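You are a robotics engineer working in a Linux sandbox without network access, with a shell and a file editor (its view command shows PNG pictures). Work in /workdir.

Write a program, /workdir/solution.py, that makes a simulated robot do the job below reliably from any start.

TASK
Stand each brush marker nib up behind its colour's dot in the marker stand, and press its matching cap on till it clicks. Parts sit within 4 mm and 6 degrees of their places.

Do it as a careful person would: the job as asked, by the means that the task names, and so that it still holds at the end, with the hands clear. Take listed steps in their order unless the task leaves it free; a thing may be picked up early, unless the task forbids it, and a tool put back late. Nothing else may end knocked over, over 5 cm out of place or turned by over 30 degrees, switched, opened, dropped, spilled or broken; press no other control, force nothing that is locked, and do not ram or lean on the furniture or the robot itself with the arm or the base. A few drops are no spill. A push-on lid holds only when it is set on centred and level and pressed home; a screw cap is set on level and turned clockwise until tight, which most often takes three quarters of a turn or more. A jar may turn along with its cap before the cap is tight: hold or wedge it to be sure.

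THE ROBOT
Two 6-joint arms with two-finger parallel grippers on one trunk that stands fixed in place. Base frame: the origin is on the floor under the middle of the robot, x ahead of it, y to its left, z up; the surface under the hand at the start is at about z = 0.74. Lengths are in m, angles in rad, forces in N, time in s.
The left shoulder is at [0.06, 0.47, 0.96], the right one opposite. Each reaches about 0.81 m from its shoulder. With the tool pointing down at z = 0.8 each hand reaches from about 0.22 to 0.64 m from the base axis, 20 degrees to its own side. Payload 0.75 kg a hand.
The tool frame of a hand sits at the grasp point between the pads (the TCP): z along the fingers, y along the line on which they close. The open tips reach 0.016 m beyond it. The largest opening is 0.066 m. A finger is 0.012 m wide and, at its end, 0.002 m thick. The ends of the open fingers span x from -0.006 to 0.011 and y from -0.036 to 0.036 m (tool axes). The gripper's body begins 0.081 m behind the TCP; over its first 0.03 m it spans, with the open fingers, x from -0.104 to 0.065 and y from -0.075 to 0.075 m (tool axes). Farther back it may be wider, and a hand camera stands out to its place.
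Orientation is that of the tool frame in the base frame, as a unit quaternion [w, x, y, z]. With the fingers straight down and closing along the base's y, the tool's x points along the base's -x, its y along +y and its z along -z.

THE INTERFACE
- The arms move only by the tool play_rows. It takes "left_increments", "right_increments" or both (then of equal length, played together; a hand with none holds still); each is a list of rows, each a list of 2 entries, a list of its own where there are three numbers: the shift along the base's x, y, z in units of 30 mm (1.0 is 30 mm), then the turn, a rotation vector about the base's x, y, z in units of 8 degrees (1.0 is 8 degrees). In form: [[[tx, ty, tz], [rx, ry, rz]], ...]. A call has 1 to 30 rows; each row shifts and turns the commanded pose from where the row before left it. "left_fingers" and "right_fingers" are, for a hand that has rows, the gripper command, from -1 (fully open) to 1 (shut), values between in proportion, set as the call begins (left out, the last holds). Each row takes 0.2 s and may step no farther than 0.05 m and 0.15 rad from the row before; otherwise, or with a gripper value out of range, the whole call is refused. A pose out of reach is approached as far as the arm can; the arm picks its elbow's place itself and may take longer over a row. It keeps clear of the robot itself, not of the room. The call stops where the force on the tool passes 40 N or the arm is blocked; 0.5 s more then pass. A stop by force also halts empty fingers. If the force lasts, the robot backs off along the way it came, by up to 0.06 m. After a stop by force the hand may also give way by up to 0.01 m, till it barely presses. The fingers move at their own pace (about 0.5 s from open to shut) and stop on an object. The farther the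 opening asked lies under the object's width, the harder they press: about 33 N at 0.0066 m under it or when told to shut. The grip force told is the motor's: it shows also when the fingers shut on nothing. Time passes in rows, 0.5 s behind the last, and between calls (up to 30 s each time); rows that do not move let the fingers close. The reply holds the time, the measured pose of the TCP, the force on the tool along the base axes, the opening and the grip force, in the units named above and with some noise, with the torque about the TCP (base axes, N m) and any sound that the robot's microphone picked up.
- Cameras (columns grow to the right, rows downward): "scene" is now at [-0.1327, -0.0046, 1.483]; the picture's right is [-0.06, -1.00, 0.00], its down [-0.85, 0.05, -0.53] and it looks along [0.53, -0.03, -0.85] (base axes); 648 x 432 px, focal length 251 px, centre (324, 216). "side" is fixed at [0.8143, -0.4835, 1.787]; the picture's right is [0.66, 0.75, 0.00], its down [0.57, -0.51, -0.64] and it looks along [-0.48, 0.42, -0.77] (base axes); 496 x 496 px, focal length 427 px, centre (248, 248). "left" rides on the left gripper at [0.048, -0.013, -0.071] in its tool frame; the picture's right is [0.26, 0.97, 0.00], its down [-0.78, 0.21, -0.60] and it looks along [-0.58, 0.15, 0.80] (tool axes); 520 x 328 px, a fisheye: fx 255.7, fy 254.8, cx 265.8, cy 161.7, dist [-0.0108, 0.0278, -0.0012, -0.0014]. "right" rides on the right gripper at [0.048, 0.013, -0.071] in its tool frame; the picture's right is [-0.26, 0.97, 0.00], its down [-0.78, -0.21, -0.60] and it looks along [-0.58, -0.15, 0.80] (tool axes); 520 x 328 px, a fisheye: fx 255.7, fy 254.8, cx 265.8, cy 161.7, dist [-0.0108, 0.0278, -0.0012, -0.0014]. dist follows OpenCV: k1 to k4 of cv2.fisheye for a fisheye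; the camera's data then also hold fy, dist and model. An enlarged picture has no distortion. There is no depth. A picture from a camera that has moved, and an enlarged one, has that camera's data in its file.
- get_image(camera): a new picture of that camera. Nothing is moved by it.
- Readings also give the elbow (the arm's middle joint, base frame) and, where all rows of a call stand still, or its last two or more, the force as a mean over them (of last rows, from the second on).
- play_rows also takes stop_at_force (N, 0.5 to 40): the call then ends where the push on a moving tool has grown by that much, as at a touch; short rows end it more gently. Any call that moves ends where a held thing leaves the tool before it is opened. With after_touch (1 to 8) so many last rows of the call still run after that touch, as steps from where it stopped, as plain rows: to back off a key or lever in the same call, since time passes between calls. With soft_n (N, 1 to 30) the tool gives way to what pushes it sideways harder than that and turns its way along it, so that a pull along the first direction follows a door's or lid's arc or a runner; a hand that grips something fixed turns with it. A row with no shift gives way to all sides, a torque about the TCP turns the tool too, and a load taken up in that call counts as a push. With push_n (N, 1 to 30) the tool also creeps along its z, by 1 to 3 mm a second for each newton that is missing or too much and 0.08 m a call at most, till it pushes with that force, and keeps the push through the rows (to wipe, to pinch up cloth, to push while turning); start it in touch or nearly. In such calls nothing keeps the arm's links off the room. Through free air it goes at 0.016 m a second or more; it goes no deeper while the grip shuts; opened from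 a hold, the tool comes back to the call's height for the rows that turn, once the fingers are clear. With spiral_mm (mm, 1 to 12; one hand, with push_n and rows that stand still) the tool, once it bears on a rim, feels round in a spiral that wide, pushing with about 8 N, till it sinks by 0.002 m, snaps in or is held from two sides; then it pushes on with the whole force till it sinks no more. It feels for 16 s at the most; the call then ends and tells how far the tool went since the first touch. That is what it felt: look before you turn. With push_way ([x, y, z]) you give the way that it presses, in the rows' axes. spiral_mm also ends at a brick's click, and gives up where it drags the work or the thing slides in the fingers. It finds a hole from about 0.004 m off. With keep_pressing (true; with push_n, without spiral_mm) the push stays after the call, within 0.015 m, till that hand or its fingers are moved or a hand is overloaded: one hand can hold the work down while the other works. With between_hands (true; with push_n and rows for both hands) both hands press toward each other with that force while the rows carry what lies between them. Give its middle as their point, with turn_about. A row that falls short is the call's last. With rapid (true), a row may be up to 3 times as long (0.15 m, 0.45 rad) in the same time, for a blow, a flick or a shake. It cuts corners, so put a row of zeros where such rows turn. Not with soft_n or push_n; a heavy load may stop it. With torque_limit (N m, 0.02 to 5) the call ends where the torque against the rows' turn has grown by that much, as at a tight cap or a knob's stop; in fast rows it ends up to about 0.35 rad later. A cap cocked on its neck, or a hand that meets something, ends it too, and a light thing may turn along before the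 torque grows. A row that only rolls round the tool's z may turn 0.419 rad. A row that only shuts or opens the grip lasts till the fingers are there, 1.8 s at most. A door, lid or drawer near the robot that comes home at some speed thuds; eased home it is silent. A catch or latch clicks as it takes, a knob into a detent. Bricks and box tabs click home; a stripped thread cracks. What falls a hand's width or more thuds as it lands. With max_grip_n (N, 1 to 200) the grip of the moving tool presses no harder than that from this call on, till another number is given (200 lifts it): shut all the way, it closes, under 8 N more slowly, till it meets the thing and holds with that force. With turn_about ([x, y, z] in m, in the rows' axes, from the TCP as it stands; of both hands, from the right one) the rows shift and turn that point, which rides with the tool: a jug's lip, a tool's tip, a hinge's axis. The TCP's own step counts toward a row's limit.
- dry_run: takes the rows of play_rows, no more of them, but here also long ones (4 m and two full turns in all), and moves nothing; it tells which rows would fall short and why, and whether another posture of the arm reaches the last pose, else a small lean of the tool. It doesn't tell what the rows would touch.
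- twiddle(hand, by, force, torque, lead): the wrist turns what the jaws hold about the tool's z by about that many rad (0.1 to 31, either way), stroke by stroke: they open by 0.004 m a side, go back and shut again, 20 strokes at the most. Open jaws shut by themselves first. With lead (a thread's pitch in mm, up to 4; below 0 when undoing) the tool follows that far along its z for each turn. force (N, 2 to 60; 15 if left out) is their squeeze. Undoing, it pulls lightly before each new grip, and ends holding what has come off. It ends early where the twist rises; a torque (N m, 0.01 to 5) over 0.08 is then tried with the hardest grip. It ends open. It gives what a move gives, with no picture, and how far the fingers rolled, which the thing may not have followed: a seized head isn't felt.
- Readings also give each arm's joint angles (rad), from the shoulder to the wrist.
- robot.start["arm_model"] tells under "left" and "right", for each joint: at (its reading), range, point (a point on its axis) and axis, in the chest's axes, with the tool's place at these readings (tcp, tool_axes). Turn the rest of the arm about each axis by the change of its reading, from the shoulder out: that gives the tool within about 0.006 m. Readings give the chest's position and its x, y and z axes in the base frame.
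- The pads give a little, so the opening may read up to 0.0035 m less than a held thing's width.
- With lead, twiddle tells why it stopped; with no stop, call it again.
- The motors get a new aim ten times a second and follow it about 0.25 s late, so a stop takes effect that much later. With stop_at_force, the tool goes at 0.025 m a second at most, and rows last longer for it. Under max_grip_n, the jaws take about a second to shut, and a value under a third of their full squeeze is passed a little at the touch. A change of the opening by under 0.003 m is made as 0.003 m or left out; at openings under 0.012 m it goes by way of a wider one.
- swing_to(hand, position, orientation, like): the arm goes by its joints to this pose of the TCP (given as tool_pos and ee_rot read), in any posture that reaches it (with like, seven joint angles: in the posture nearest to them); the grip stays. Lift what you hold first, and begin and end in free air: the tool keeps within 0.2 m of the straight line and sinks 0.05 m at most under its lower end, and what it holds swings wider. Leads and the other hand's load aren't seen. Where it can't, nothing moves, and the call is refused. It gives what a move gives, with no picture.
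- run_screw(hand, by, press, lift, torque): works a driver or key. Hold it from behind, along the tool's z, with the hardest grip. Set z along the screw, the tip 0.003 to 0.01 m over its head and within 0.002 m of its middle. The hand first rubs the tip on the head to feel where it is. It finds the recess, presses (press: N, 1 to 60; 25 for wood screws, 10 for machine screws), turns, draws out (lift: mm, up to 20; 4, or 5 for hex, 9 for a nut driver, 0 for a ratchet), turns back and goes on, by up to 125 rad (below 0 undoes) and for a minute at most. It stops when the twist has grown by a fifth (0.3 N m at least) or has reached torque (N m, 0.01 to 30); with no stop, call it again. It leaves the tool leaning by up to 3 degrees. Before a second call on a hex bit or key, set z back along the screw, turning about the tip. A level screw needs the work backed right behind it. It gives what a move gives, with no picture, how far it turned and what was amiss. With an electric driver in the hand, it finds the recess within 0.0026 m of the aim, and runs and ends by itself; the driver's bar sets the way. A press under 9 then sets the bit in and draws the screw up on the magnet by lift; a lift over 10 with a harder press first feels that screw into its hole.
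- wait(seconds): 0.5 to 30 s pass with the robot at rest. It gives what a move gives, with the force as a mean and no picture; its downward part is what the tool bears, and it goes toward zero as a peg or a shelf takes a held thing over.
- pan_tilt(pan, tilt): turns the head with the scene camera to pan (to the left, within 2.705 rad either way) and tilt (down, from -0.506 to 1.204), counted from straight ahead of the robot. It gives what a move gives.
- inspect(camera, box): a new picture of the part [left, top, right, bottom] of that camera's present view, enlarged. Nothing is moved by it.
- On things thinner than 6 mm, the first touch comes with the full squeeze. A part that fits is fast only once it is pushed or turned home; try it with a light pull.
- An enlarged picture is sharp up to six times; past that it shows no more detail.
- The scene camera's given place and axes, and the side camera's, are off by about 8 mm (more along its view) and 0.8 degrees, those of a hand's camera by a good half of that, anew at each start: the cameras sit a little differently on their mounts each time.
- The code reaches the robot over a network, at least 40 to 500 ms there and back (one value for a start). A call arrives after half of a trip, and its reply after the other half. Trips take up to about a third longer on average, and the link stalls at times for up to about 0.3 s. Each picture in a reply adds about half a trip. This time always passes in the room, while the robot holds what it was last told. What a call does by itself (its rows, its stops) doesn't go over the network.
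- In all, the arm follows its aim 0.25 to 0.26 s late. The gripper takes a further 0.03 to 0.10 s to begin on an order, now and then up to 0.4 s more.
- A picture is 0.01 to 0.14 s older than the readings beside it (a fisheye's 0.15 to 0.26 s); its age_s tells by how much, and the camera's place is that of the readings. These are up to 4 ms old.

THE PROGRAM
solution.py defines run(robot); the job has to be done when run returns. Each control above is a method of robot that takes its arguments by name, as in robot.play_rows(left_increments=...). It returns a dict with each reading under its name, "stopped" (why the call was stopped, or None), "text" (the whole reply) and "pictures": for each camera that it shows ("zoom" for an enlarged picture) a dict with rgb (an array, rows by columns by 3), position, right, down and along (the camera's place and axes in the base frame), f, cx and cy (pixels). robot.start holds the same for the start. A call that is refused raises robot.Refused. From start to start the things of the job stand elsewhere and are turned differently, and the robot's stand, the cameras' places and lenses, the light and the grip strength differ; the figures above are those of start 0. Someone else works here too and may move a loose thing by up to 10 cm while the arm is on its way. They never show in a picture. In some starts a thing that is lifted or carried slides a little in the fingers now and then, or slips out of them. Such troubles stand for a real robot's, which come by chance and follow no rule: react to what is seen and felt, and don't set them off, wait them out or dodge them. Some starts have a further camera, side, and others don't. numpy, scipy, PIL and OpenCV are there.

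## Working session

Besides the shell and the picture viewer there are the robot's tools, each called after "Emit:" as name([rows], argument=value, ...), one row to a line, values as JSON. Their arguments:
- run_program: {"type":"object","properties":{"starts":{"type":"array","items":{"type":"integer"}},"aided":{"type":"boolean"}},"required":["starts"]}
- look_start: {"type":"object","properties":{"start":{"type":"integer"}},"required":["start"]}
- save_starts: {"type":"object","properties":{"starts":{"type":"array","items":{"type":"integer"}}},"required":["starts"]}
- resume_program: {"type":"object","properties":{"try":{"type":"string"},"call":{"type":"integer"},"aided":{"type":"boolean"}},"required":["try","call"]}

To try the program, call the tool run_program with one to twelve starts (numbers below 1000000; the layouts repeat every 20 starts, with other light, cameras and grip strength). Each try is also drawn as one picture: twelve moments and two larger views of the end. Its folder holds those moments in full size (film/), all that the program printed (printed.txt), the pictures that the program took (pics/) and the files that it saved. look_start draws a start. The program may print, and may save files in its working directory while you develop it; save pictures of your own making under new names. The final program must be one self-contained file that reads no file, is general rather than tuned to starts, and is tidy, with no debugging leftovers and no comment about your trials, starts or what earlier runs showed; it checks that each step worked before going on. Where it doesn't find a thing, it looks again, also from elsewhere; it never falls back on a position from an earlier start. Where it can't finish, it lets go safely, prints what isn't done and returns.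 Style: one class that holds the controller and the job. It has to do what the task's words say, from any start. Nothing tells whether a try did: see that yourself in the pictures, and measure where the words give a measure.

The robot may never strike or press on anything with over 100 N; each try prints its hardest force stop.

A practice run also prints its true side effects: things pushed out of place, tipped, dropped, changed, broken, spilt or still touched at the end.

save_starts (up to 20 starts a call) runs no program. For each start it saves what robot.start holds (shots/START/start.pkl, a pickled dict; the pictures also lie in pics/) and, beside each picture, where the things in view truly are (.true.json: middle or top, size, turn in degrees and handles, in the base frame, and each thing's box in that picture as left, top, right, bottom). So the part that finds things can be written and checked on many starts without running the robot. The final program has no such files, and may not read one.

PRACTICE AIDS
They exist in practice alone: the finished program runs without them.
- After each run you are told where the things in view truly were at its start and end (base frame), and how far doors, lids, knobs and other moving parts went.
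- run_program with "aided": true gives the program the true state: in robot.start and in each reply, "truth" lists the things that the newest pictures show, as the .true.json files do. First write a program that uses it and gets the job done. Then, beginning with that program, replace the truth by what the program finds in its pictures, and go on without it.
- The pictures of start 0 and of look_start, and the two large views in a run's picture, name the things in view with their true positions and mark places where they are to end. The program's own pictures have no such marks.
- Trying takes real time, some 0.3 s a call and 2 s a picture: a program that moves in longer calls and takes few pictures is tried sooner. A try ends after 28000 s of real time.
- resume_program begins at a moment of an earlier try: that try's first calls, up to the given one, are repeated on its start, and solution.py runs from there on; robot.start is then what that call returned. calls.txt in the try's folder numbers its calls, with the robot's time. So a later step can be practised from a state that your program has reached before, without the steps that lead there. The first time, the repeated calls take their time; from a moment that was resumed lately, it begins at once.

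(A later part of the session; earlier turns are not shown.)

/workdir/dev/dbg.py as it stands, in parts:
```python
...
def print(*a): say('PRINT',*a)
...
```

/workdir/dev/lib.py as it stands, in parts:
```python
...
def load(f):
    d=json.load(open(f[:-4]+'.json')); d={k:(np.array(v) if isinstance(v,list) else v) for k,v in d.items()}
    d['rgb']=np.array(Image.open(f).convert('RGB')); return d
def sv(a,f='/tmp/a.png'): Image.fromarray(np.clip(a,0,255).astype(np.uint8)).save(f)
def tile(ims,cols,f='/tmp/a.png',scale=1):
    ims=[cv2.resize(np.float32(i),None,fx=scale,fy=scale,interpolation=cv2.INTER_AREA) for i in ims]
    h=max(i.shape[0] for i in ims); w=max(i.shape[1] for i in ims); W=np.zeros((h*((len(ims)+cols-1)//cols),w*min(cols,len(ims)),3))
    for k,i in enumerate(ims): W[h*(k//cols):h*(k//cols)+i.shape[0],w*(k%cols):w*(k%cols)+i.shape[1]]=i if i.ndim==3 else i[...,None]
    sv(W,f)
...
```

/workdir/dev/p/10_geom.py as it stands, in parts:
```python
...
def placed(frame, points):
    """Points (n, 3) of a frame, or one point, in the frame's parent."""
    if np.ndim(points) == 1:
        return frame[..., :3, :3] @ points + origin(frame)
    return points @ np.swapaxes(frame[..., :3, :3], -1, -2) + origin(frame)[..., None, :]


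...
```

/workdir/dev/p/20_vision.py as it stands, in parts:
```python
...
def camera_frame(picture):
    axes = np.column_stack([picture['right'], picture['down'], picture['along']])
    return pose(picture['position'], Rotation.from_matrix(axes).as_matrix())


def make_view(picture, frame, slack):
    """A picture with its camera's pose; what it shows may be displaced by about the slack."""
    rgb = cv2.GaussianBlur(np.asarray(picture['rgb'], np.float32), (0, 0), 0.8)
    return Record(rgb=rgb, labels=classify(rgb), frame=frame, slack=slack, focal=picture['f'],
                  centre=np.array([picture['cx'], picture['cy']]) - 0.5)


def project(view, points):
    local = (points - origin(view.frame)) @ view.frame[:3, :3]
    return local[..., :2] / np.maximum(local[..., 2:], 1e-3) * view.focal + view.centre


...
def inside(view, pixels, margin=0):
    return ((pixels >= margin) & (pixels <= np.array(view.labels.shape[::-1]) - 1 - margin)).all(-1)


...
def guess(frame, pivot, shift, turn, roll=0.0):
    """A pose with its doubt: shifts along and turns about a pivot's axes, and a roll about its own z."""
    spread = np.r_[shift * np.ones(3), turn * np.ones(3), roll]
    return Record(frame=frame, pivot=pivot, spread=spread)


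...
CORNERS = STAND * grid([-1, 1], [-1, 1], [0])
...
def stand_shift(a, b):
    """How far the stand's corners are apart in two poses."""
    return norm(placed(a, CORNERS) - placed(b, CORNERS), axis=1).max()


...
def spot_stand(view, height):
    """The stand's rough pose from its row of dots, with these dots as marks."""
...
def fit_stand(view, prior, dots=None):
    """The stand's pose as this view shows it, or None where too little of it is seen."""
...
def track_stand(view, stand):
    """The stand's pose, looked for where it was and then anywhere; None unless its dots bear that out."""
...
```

View /workdir/runs/025_start100/film.png

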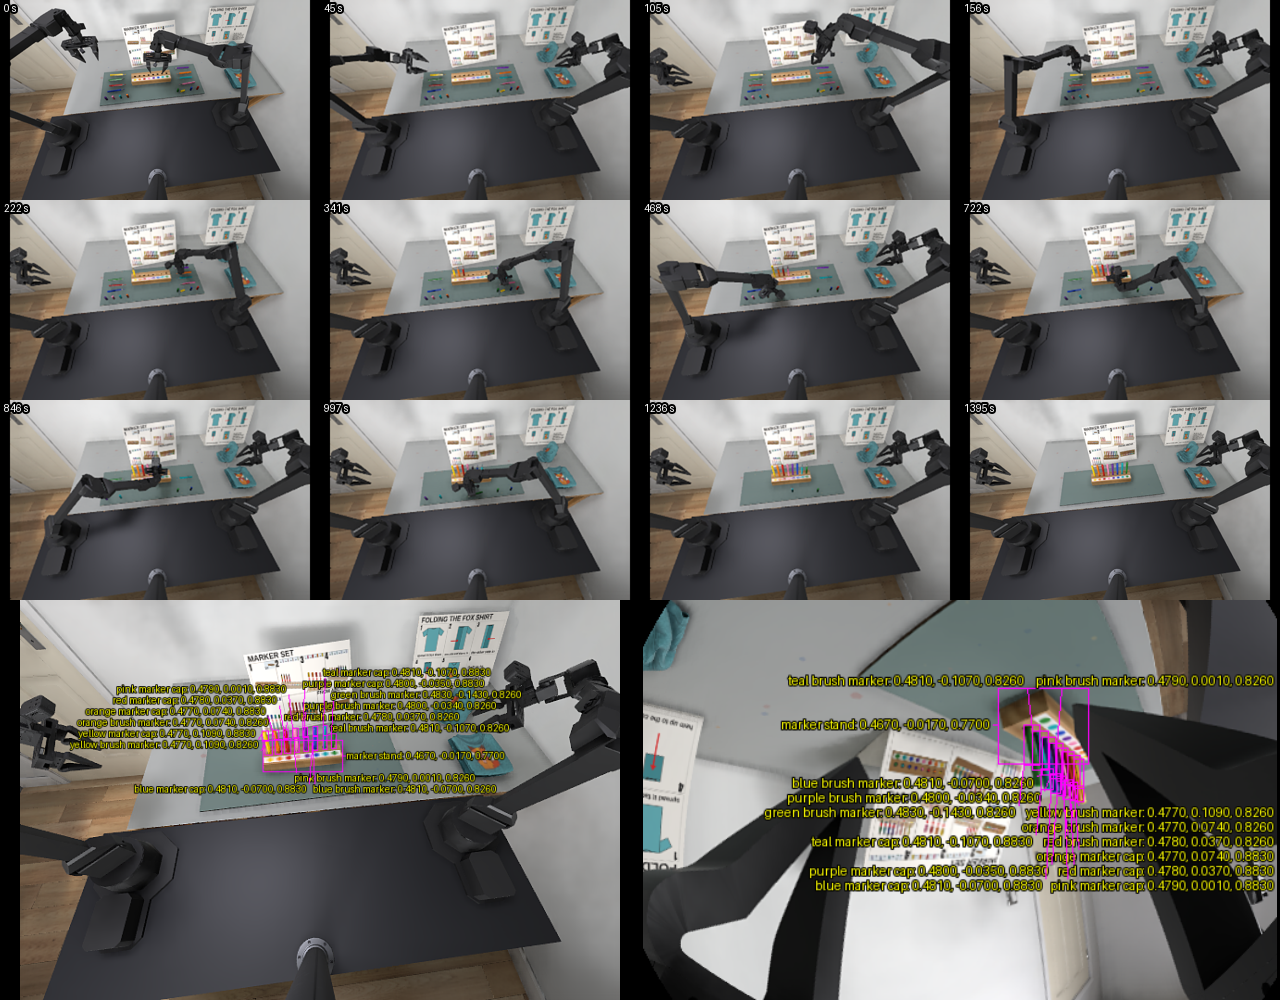

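```bash
cd /workdir && ls runs/025_start100/pics | tail -8; cat > dev/ends.py <<'E'
import sys,glob,json,cv2,numpy as np,os,re
tiles=[]
for d in sorted(glob.glob('/workdir/runs/%s_*'%sys.argv[1])):
    js=sorted(glob.glob(d+'/pics/*.json'),key=lambda p:int(os.path.basename(p).split('_')[0]))
    for p in js[::-1]:
        j=json.load(open(p))
        if j['position'][2]>1.4: break
    im=cv2.imread([f for f in glob.glob(p[:-5]+'.*') if not f.endswith('json')][0])
    s=min(400/im.shape[1],330/im.shape[0]); im=cv2.resize(im,None,fx=s,fy=s,interpolation=cv2.INTER_AREA)
    t=np.zeros((330,400,3),np.uint8); t[:im.shape[0],:im.shape[1]]=im[:330,:400]
    cv2.putText(t,d.split('start')[1],(4,20),0,0.7,(0,0,255),2); tiles.append(t)
while len(tiles)%4: tiles.append(np.zeros_like(tiles[0]))
cv2.imwrite('/tmp/a.png',np.vstack([np.hstack(tiles[i:i+4]) for i in range(0,len(tiles),4)]))
E
python3 dev/ends.py 025
```

```text
929_zoom.json
929_zoom.png
930_zoom.json
930_zoom.png
931_zoom.json
931_zoom.png
932_zoom.json
932_zoom.png
```

View /tmp/a.png

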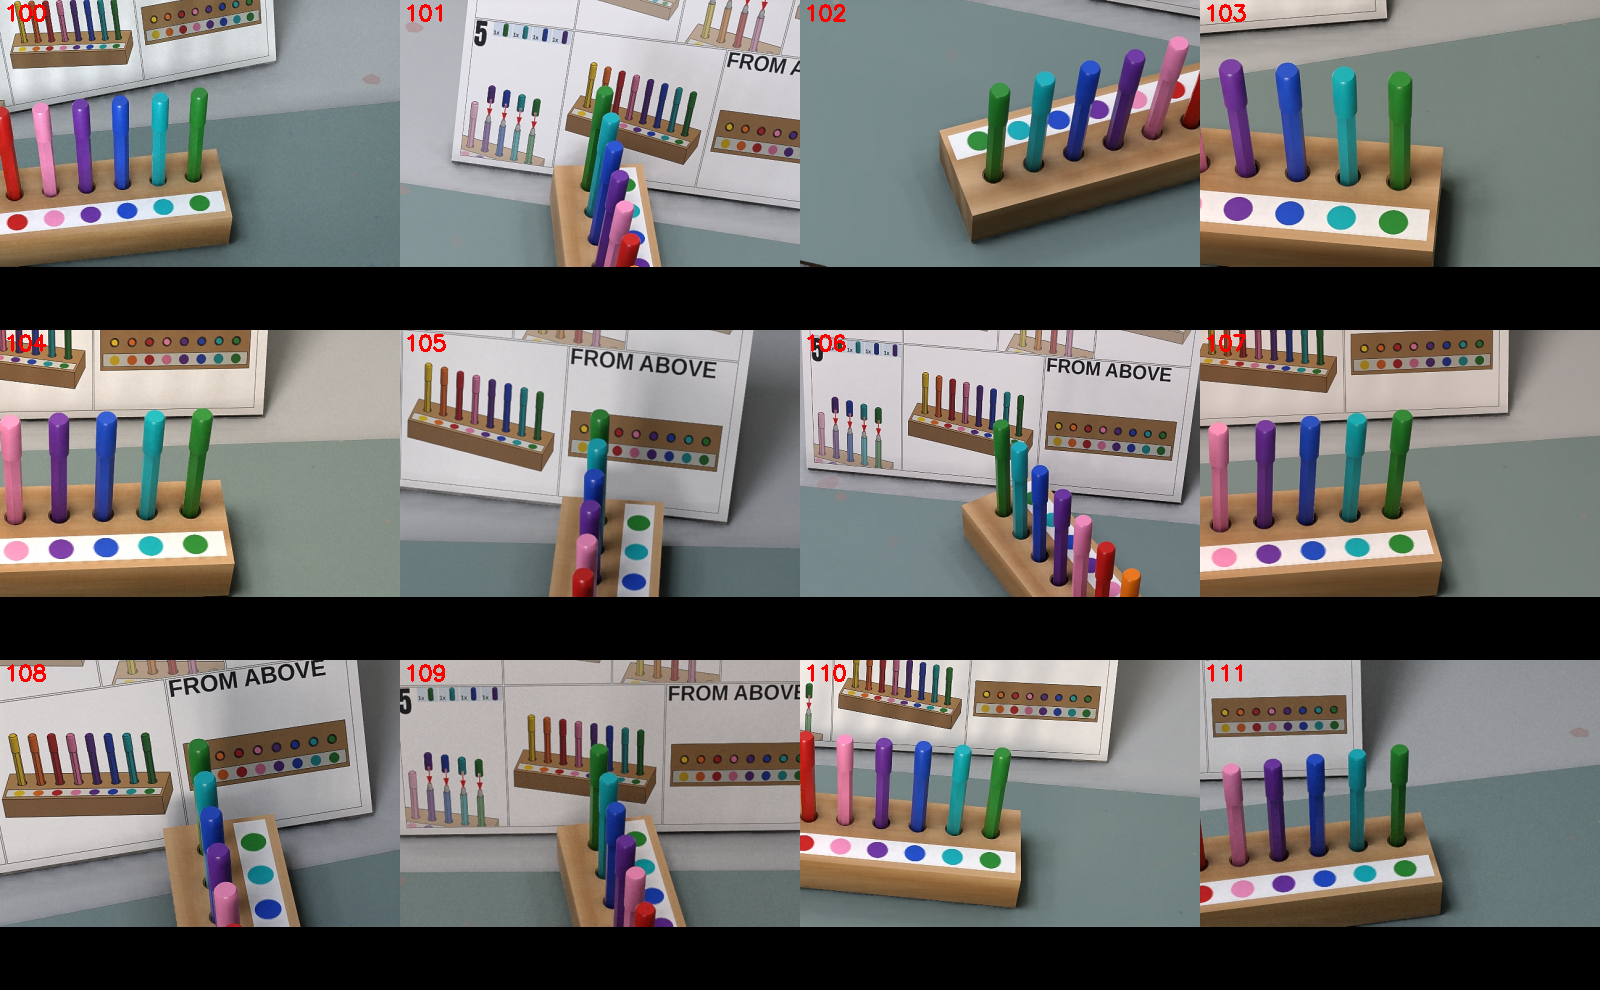

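```bash
cd /workdir && cat runs/025_start100/pics/500_zoom.json | head -c 600; echo; cat dev/lib.py | head -60; python3 - <<'E'
import re
for s in (100,109):
    L=[l.split() for l in open(f'/workdir/runs/025_start{s}/calls.txt')]
    out=''
    for l in L:
        n=int(l[0])
        if 380<n<560: out+=(f' [{n}:{l[1]}]' if n%20==0 else '')+l[3][0]
    print(s,out)
E
ls runs/025_start100/pics | grep png | sed 's/_zoom.png//' | tr '\n' ' ' | cut -c1-1800
```

```text
import glob as _g, pickle, json, sys, time, glob
exec(compile(''.join(open(f).read() for f in sorted(_g.glob('/workdir/dev/p/*.py'))),'/tmp/sol_all.py','exec'))
open('/tmp/sol_all.py','w').write(''.join(open(f).read() for f in sorted(_g.glob('/workdir/dev/p/*.py'))))
from PIL import Image
np.set_printoptions(precision=4,suppress=True,linewidth=200)
def load(f):
    d=json.load(open(f[:-4]+'.json')); d={k:(np.array(v) if isinstance(v,list) else v) for k,v in d.items()}
    d['rgb']=np.array(Image.open(f).convert('RGB')); return d
def sv(a,f='/tmp/a.png'): Image.fromarray(np.clip(a,0,255).astype(np.uint8)).save(f)
def tile(ims,cols,f='/tmp/a.png',scale=1):
    ims=[cv2.resize(np.float32(i),None,fx=scale,fy=scale,interpolation=cv2.INTER_AREA) for i in ims]
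    h=max(i.shape[0] for i in ims); w=max(i.shape[1] for i in ims); W=np.zeros((h*((len(ims)+cols-1)//cols),w*min(cols,len(ims)),3))
    for k,i in enumerate(ims): W[h*(k//cols):h*(k//cols)+i.shape[0],w*(k%cols):w*(k%cols)+i.shape[1]]=i if i.ndim==3 else i[...,None]
    sv(W,f)
def jq(h,d):
    q=np.delete(np.array(d[h+'_joint angles']),2)
    return q*np.array([-1,1,1,-1,1,-1]) if h=='left' else q
def truths(n):
    T={}
    for f in glob.glob(f'/workdir/shots/{n}/pics/*.true.json'):
        for k in [v for v in json.load(open(f)).values() if isinstance(v,list)][0]: T[k['name']]=k
    return T
def unpack(v,bal=1):
    if v is None: return None
    rgb=np.float32(v.rgb)*np.float32(bal); return Record(**{**vars(v),'rgb':rgb,'labels':classify(rgb)})
PAL=np.array([[255,255,0],[255,128,0],[255,0,0],[255,150,200],[150,0,255],[0,0,255],[0,220,220],[0,200,0],[110,80,50],[128,128,128],[0,0,0]])
def outline(v,shape,frame,im=None,col=(255,255,255)):
    im=np.uint8(v.rgb.clip(0,255)).copy() if im is None else im
    for p in shape.parts: cv2.polylines(im,[np.int32(hull(v,placed(frame,p))[1]*16)],True,col,1,cv2.LINE_AA,4)
    return im
def unj(v):
    rgb=np.float32(cv2.imdecode(v.jpg,1)); return Record(rgb=rgb,labels=classify(rgb),slack=getattr(v,'slack',.001),frame=v.frame,focal=v.focal,centre=v.centre)
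def getm(run,n):
    m=pickle.load(open(glob.glob(f'/workdir/runs/{run}*/m/%03d.pkl'%n)[0],'rb')); m.views=[unj(v) for v in m.views]; m.shape=MARKER if m.name.endswith('marker') else CAP; return m
def showm(run,ns,labels=False,size=300,cols=None,pad=.6):
    ims=[]
    for n in ns:
        m=getm(run,n)
        for v in m.views:
            px=project(v,placed(m.fit.frame,np.concatenate(m.shape.parts))).clip(0,np.array(v.labels.shape[::-1])); c=(px.min(0)+px.max(0))/2; r=max((px.max(0)-px.min(0)).max()*pad+12,30); k=size/2/r
            A=np.array([[k,0,size/2-k*c[0]],[0,k,size/2-k*c[1]]]); w=Record(**{**vars(v),'focal':v.focal*k,'centre':(v.centre-c)*k+size/2})
            for src in [v.rgb]+[np.float32(PAL[v.labels])]*labels:
                im=outline(w,m.shape,m.fit.frame,np.uint8(cv2.warpAffine(src,A,(size,size)).clip(0,255))); cv2.putText(im,str(n),(2,14),0,.5,(255,255,255)); ims.append(im)
    tile(ims,cols or 1200//size)
def getjob(f):
    j=Job.__new__(Job); vars(j).update(pickle.load(open(f,'rb')))
    for t in j.things: t.shape=MARKER if t.name.endswith('marker') else CAP
    return j
def fake(n):
    st=pickle.load(open(f'/workdir/shots/{n}/start.pkl','rb')); j=Job(Record(start=st)); T=truths(n); s=T['marker stand']
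    j.stand=pose(np.array(s['centre'])+[0,0,.022])@spin(Z,np.radians(s['yaw']))
    j.mat,j.mat_size=find_mat(make_view(st['pictures']['scene'],camera_frame(st['pictures']['scene']),0),j.stand)
    rng=np.random.default_rng(n); d=np.array(T['yellow brush marker']['centre'])-T['purple brush marker']['centre']; yaw=np.arctan2(d[1],d[0])
    for t in j.things:
        tr=T.get(t.name.replace(' marker',' brush marker').replace(' cap',' marker cap'))
        if not tr: tr=dict(centre=np.array(T['yellow marker cap']['centre'])+[0,.052,0],tilt=0) if 'cap' in t.name else None
        if not tr: print('missing',n,t.name); continue
        c=np.array(tr['centre'])
        if t.shape is MARKER: t.frame=lying(MARKER,c,yaw+np.pi*(c[1]>s['centre'][1])+rng.normal()*.03)@slide(Z,-.0135)
        else: t.frame=lying(CAP,c,rng.uniform(0,6.28)) if tr['tilt']>45 else pose([*c[:2],.748])
100 piiiippppiiiipppppp [400:657.1]pppppppppiiiiiiippip [420:690.7]ppppppippiiiipppiiii [440:720.4]pppiiiipppppppppppii [460:756.3]iiiiiiiippippppppipp [480:792.7]piiiipiiiipppiiiippp [500:816.7]piiiiiiippippppippii [520:847.3]iipiiiipppiiiipppppi [540:877.7]iiiiiippippppippiiii
109 pppiiiipppppppppppp [400:530.6]piiiiiiippippppippii [420:551.6]iipiiiipppiiiipppppp [440:576.3]ppppiiiiiiiiiippippp [460:600.8]pipppiiiipppppiiiipp [480:623.9]piiiippppiiiiiiippip [500:645.2]pppppippiiiippiiiipp [520:667.5]piiiippppiiiiiiippip [540:687.8]pppippiiiipiiiipppii
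000_left.png 000_right.png 000_scene.png 000_side.png 004 005 006 007 008 012 014 017 019 022 025 027 030 032 035 037 040 043 044 047 049 052 054 057 059 063 065 068 070 073 075 078 079 080 081 082 083 085 086 087 092 100 104 105 106 107 109 110 111 112 117 118 119 120 126 127 128 129 130 131 132 136 145 149 150 151 152 154 155 156 157 161 162 163 165 170 171 173 174 175 176 177 180 186 191 192 193 194 196 197 198 199 204 205 206 207 214 215 216 217 218 219 220 223 230 233 234 235 236 238 239 240 241 246 247 248 249 255 256 257 258 259 260 261 263 266 276 279 280 281 282 283 284 289 290 291 292 293 294 310 311 312 313 314 315 316 318 322 327 331 332 333 334 337 338 339 340 358 359 360 361 362 363 364 366 369 375 378 379 380 381 385 386 387 388 406 407 408 409 410 411 412 414 418 423 427 428 429 430 435 436 437 438 455 456 457 458 459 460 461 465 473 476 477 478 479 483 484 485 486 491 492 493 494 506 507 508 509 510 511 512 513 514 515 519 526 530 531 532 533 535 536 537 538 543 544 545 546 551 552 553 554 555 556 557 560 565 569 570 571 572 574 575 576 577 581 582 583 584 590 591 592 593 594 595 596 599 605 608 609 610 611 613 614 615 616 620 621 622 623 628 629 630 631 632 633 634 636 641 653 654 655 656 657 658 659 660 661 662 665 673 676 677 678 679 682 683 684 685 689 690 691 692 699 700 701 702 703 704 705 707 711 717 720 721 722 723 725 726 727 728 742 743 744 745 747 748 749 751 754 759 762 763 764 765 767 768 769 770 785 786 787 788 789 790 791 793 796 808 809 810 811 812 813 814 815 817 818 820 823 829 833 834 835 836 841 842 843 844 859 860 861 862 863 864 865 867 870 876 879 880 881 882 884 885 886 887 903 904 905 906 908 909 910 911 912 913 914 915 916 917 918 919 920 921 922 923 924 925 927 928 929 930 931 932 cat: runs/025_start100/pics/500_zoom.json: No such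 file or directory
```

```bash
cd /workdir && cat > dev/seq.py <<'E'
import sys; sys.path.insert(0,'/workdir/dev')
from lib import *
run,a,b=sys.argv[1],int(sys.argv[2]),int(sys.argv[3])
ims=[]
for n in range(a,b+1):
    f=glob.glob(f'/workdir/runs/{run}/pics/%03d_zoom.png'%n)
    if f:
        im=np.array(Image.open(f[0]).convert('RGB')); k=min(320/im.shape[1],240/im.shape[0]); im=cv2.resize(im,None,fx=k,fy=k,interpolation=cv2.INTER_AREA)
        cv2.putText(im,str(n),(2,16),0,.55,(255,0,0),2); ims.append(im)
tile(ims,4)
E
python3 dev/seq.py 025_start100 473 509
```

```text
(no output)
```

View /tmp/a.png

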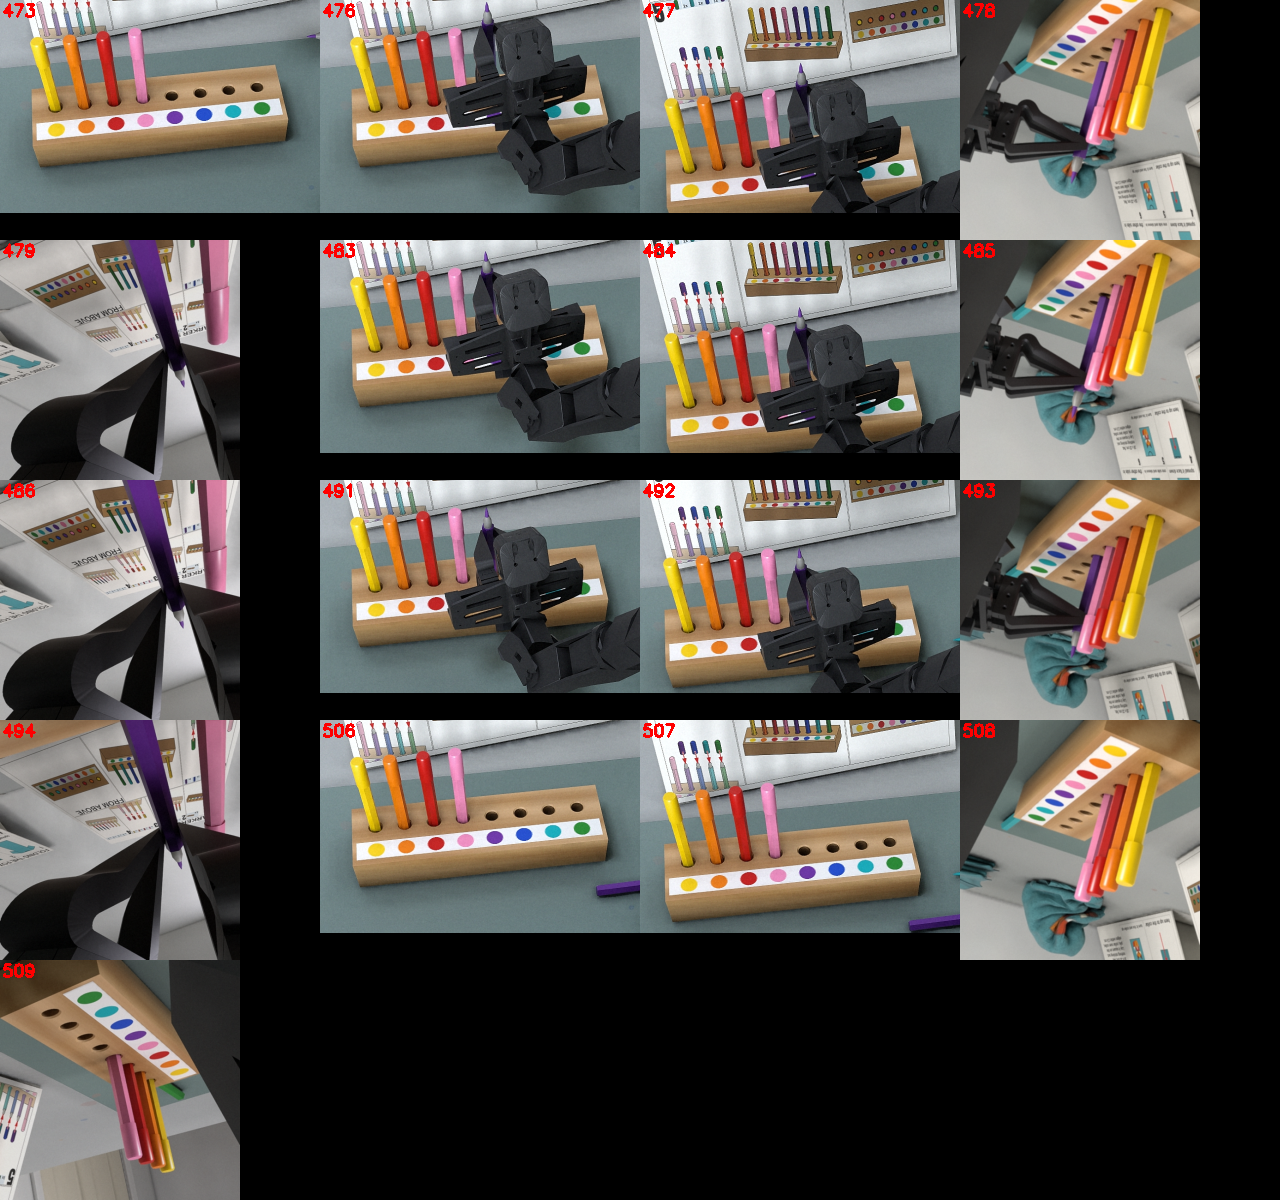

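```bash
cd /workdir && cat > /tmp/t1.py <<'E'
import sys; sys.path.insert(0,'/workdir/dev')
from lib import *
for run in sorted(glob.glob('/workdir/runs/025_start10[09]')):
    stand=None; out=[]
    for f in sorted(glob.glob(run+'/pics/*_zoom.png')):
        j=json.load(open(f[:-4]+'.json'))
        n=int(f.split('/')[-1][:3])
        if j['position'][2]<1.4 or not 400<n<600: continue
        p=load(f); v=make_view(p,camera_frame(p),0)
        if stand is None:
            d=spot_stand(v,0.792)
            if d is None or len(d.points)<16: continue
            fit=fit_stand(v,guess(d.frame,d.frame,0.01,0.03),d); stand=fit.frame
        if not inside(v,project(v,placed(stand,CORNERS))).all(): continue
        s=track_stand(v,stand)
        out.append((n,None if s is None else round(1000*stand_shift(s,stand),1)))
    print(run,out)
E
python3 /tmp/t1.py | sed 's/np.float64//g'; python3 dev/seq.py 025_start109 455 500
```

```text
/workdir/runs/025_start100 [(409, (0.0)), (423, (0.0)), (427, (0.0)), (428, (0.0)), (435, (0.0)), (436, (0.0)), (455, (0.0)), (458, (0.0)), (473, (0.0)), (476, (0.0)), (477, (0.0)), (483, (0.0)), (484, (0.1)), (491, (0.0)), (492, (0.1)), (506, (0.1)), (507, (0.1)), (510, (0.1)), (526, (0.1)), (530, (0.1)), (531, (0.1)), (535, (0.1)), (536, (0.1)), (543, (0.1)), (544, (0.1)), (551, (0.1)), (554, (0.1)), (565, (0.1)), (569, (0.1)), (574, (0.1)), (581, (0.1)), (593, (0.1))]
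/workdir/runs/025_start109 [(414, (0.1)), (417, (0.1)), (425, (0.1)), (446, (0.1)), (447, (0.0)), (458, (0.1)), (461, (0.1)), (466, (0.0)), (473, (0.0)), (488, (0.0)), (495, (0.1)), (506, (0.0)), (510, (0.1)), (519, (0.0)), (526, (0.0)), (538, (0.0)), (539, (0.1)), (551, (0.0)), (554, (0.1)), (560, (0.1)), (568, (0.1)), (579, (0.1)), (580, (0.1)), (590, (0.1)), (593, (0.1)), (598, (0.1))]
```

View /tmp/a.png

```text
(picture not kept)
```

```bash
cd /workdir && cp solution.py /workdir/dev/final_025.py.txt && rm -rf /tmp/p_025 && cp -r dev/p /tmp/p_025 && cat dev/mk.sh dev/x5.py && cat dev/dbg.py | cut -c1-260
```

```text
#!/bin/bash
cd /workdir; cat dev/p/*.py "$@" > solution.py; python3 -m py_compile solution.py && wc -l solution.py
def run(robot):
    j=Dbg(robot); t=time.time()
    try: j.work()
    except Exception: say(traceback.format_exc())
    say(j.t(),'END',[(t.name,t.state) for t in j.things if t.state!='home'],'real %.0f cpu %.0f'%(time.time()-t,time.process_time()))


import pickle,time,os,traceback
from PIL import Image
np.set_printoptions(precision=1,suppress=True,linewidth=220)
MAXFAIL=12
LOG=open('log.txt','w')
def say(*a): __builtins__['print'](*a,file=LOG,flush=True) if isinstance(__builtins__,dict) else __builtins__.print(*a,file=LOG,flush=True)
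def print(*a): say('PRINT',*a)
def pack(v): return v and Record(jpg=cv2.imencode('.jpg',np.uint8(v.rgb.round().clip(0,255)),[1,96,cv2.IMWRITE_JPEG_SAMPLING_FACTOR,cv2.IMWRITE_JPEG_SAMPLING_FACTOR_444])[1],frame=v.frame,slack=v.slack,focal=v.focal,centre=v.centre)
MIS=[]; _adj=adjust
def adjust(*a):
    r=_adj(*a); MIS.append(round(r[2],2)); return r
class Spy:
    def __init__(s,r): s.r=r; s.start=r.start; s.Refused=r.Refused; s.n=0; s.truth={}
    def __getattr__(s,k):
        def f(**a):
            s.n+=1; o=getattr(s.r,k)(**a); s.truth.update({t['name']:t for t in o.get('truth') or []}); return o
        return f
class Dbg(Job):
    n=0
    def __init__(s,r): super().__init__(Spy(r))
    def t(s): return '%.0f/%d'%(s.reading['time'],s.robot.n)
    def true(s,name):
        tr=s.robot.truth; t=tr.get(name.replace(' marker',' brush marker').replace(' cap',' marker cap'))
        if 'marker stand' in tr and not hasattr(s,'off'): s.off=origin(s.stand)-tr['marker stand']['centre']-[0,0,.022]
        return t and hasattr(s,'off') and Record(c=t['centre']+s.off,tilt=t['tilt'],z=np.array(t['foot_top_z'])+s.off[2])
    def calibrate(s):
        super().calibrate(); s.true('x'); say(s.t(),'CAL',MIS[-1],'stand',origin(s.stand)*1e3,'yaw %.0f'%np.degrees(np.arctan2(s.stand[1,0],s.stand[0,0])))
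    def measure(s,thing,priors,views):
        f=super().measure(thing,priors,views); prior=priors[0]; s.n+=1; tr=s.true(thing.name); os.makedirs('m',exist_ok=True)
        who=traceback.extract_stack(limit=2)[0].name
        pickle.dump(Record(name=thing.name,who=who,colour=thing.colour,state=thing.state,priors=priors,fit=f,true=tr,views=[pack(s.without_doubles(v,thing)) for v in views if v]),open('m/%03d.pkl'%s.n,'wb'))
        say(s.t(),' m%d'%s.n,who,thing.name,*(['d',twist_of(inv(prior.pivot)@f.frame@inv(prior.frame)@prior.pivot)[:3]*1e3 if who!='check_hold' else (origin(f.frame)-origin(prior.frame))*1e3,'turn %.1f'%np.degrees(norm(np.cross(axis_of(f.frame),axis_of(prior.f
        return f
    def right_way_round(s,thing,view):
        e=super().right_way_round(thing,view); say('    evidence %.1f'%e); return e
    def snap(s,tag):
        os.makedirs('s',exist_ok=True); pickle.dump({k:v for k,v in vars(s).items() if k not in('robot',)}|{'reading':{k:v for k,v in s.reading.items() if k!='pictures'},'cameras':{k:Record(**{**vars(c),'picture':{**c.picture,'rgb':np.zeros(c.picture['rgb'].sh
    def advance(s,thing):
        say(s.t(),'ADV',thing.name,thing.state); super().advance(thing); say(s.t(),'  ->',thing.name,thing.state)
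    def plan(s,thing):
        s.snap('plan'); t=time.process_time(); p=super().plan(thing)
        say(s.t(),'PLAN',thing.name,p.hand,'lean %.0f'%np.degrees(np.arcsin(-axis_of(p.tool)@axis_of(thing.frame))),'at',middle_of(thing)*100,'' if p.spot is None else 'via %s up %.0f'%(origin(p.spot)*100,p.spot[2,2]),'cpu %.1f'%(time.process_time()-t)); retur
    def follow_stand(s):
        d=super().follow_stand()
        if d>.0015: say(s.t(),' stand moved %.1f'%(d*1e3))
        return d
    def settle(s,hand,*a,**k):
        t=s.reading['time']; m=super().settle(hand,*a,**k); say(s.t(),' settle',m*1e3,'%.0fs'%(s.reading['time']-t)); return m
    def travel(s,hand,goal,*a,**k):
        super().travel(hand,goal,*a,**k); d=steps_between(forward(hand,goal),forward(hand,s.joints(hand)))
        if norm(d[:3])>.014 or norm(d[3:])>.06: say(s.t(),' TRAVEL off',hand,d*1e3)
    def play(s,hand,aims,gap=None,**o):
        try: super().play(hand,aims,gap,**o)
        finally:
            r=s.reading; extra={k:v for k,v in r.items() if not k.startswith(('left','right','chest','head')) and k not in('time','text','truth','pictures','stops so far') and not k.startswith('stopped in') and v}
            if extra: say(s.t(),'  !',extra)
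            w=[f.name for f in traceback.extract_stack(limit=5)]; load=s.arms[hand].load
            if s.letting and 'park' not in w: s.st(hand,'  let %s'%(placed(inv(s.letting[1]),origin(s.tool(hand)))*1e3),s.letting[0])
            for tag in ('lower','press','lift'):
                if tag in w: s.st(hand,'  '+tag+(' %s'%((placed(s.tool(hand),origin(load.hold))-origin(s.seat(load)))*1e3) if load and tag!='lift' else ' %s'%(origin(s.tool(hand))*1e3)),load and load.name or '')
    def let_go(s,hand,centred=None):
        s.letting=s.arms[hand].load and centred is not None and (s.arms[hand].load.name,centred); s.lets=0
        try: super().let_go(hand,centred)
        finally: s.letting=None
    letting=None
    def st(s,hand,tag,name):
        r=s.reading; tr=s.true(name); say(s.t(),tag,'F',r[hand+'_force'],'gap',r[hand+'_finger_gap'],r[hand+'_finger_force'],*(['true',tr.c*1e3,tr.tilt,'in hand',placed(inv(s.tool(hand)),tr.c)*1e3] if tr else []))
    def attempt(s,name,step,*a,**k):
        def f():
            try: step(*a)
            except Exception as e: say(s.t(),'FAIL',name,e,[x.name for x in traceback.extract_tb(e.__traceback__)][2:]); s.snap('fail'); s.fails=getattr(s,'fails',0)+1; assert s.fails<MAXFAIL; raise
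        return super().attempt(name,f,**k)
```

```bash
cd /workdir && dev/mk.sh dev/dbg.py dev/x5.py && df -h /workdir | tail -1
```

```text
1692 solution.py
/dev/vda        252G   13G   69G  16% /
```

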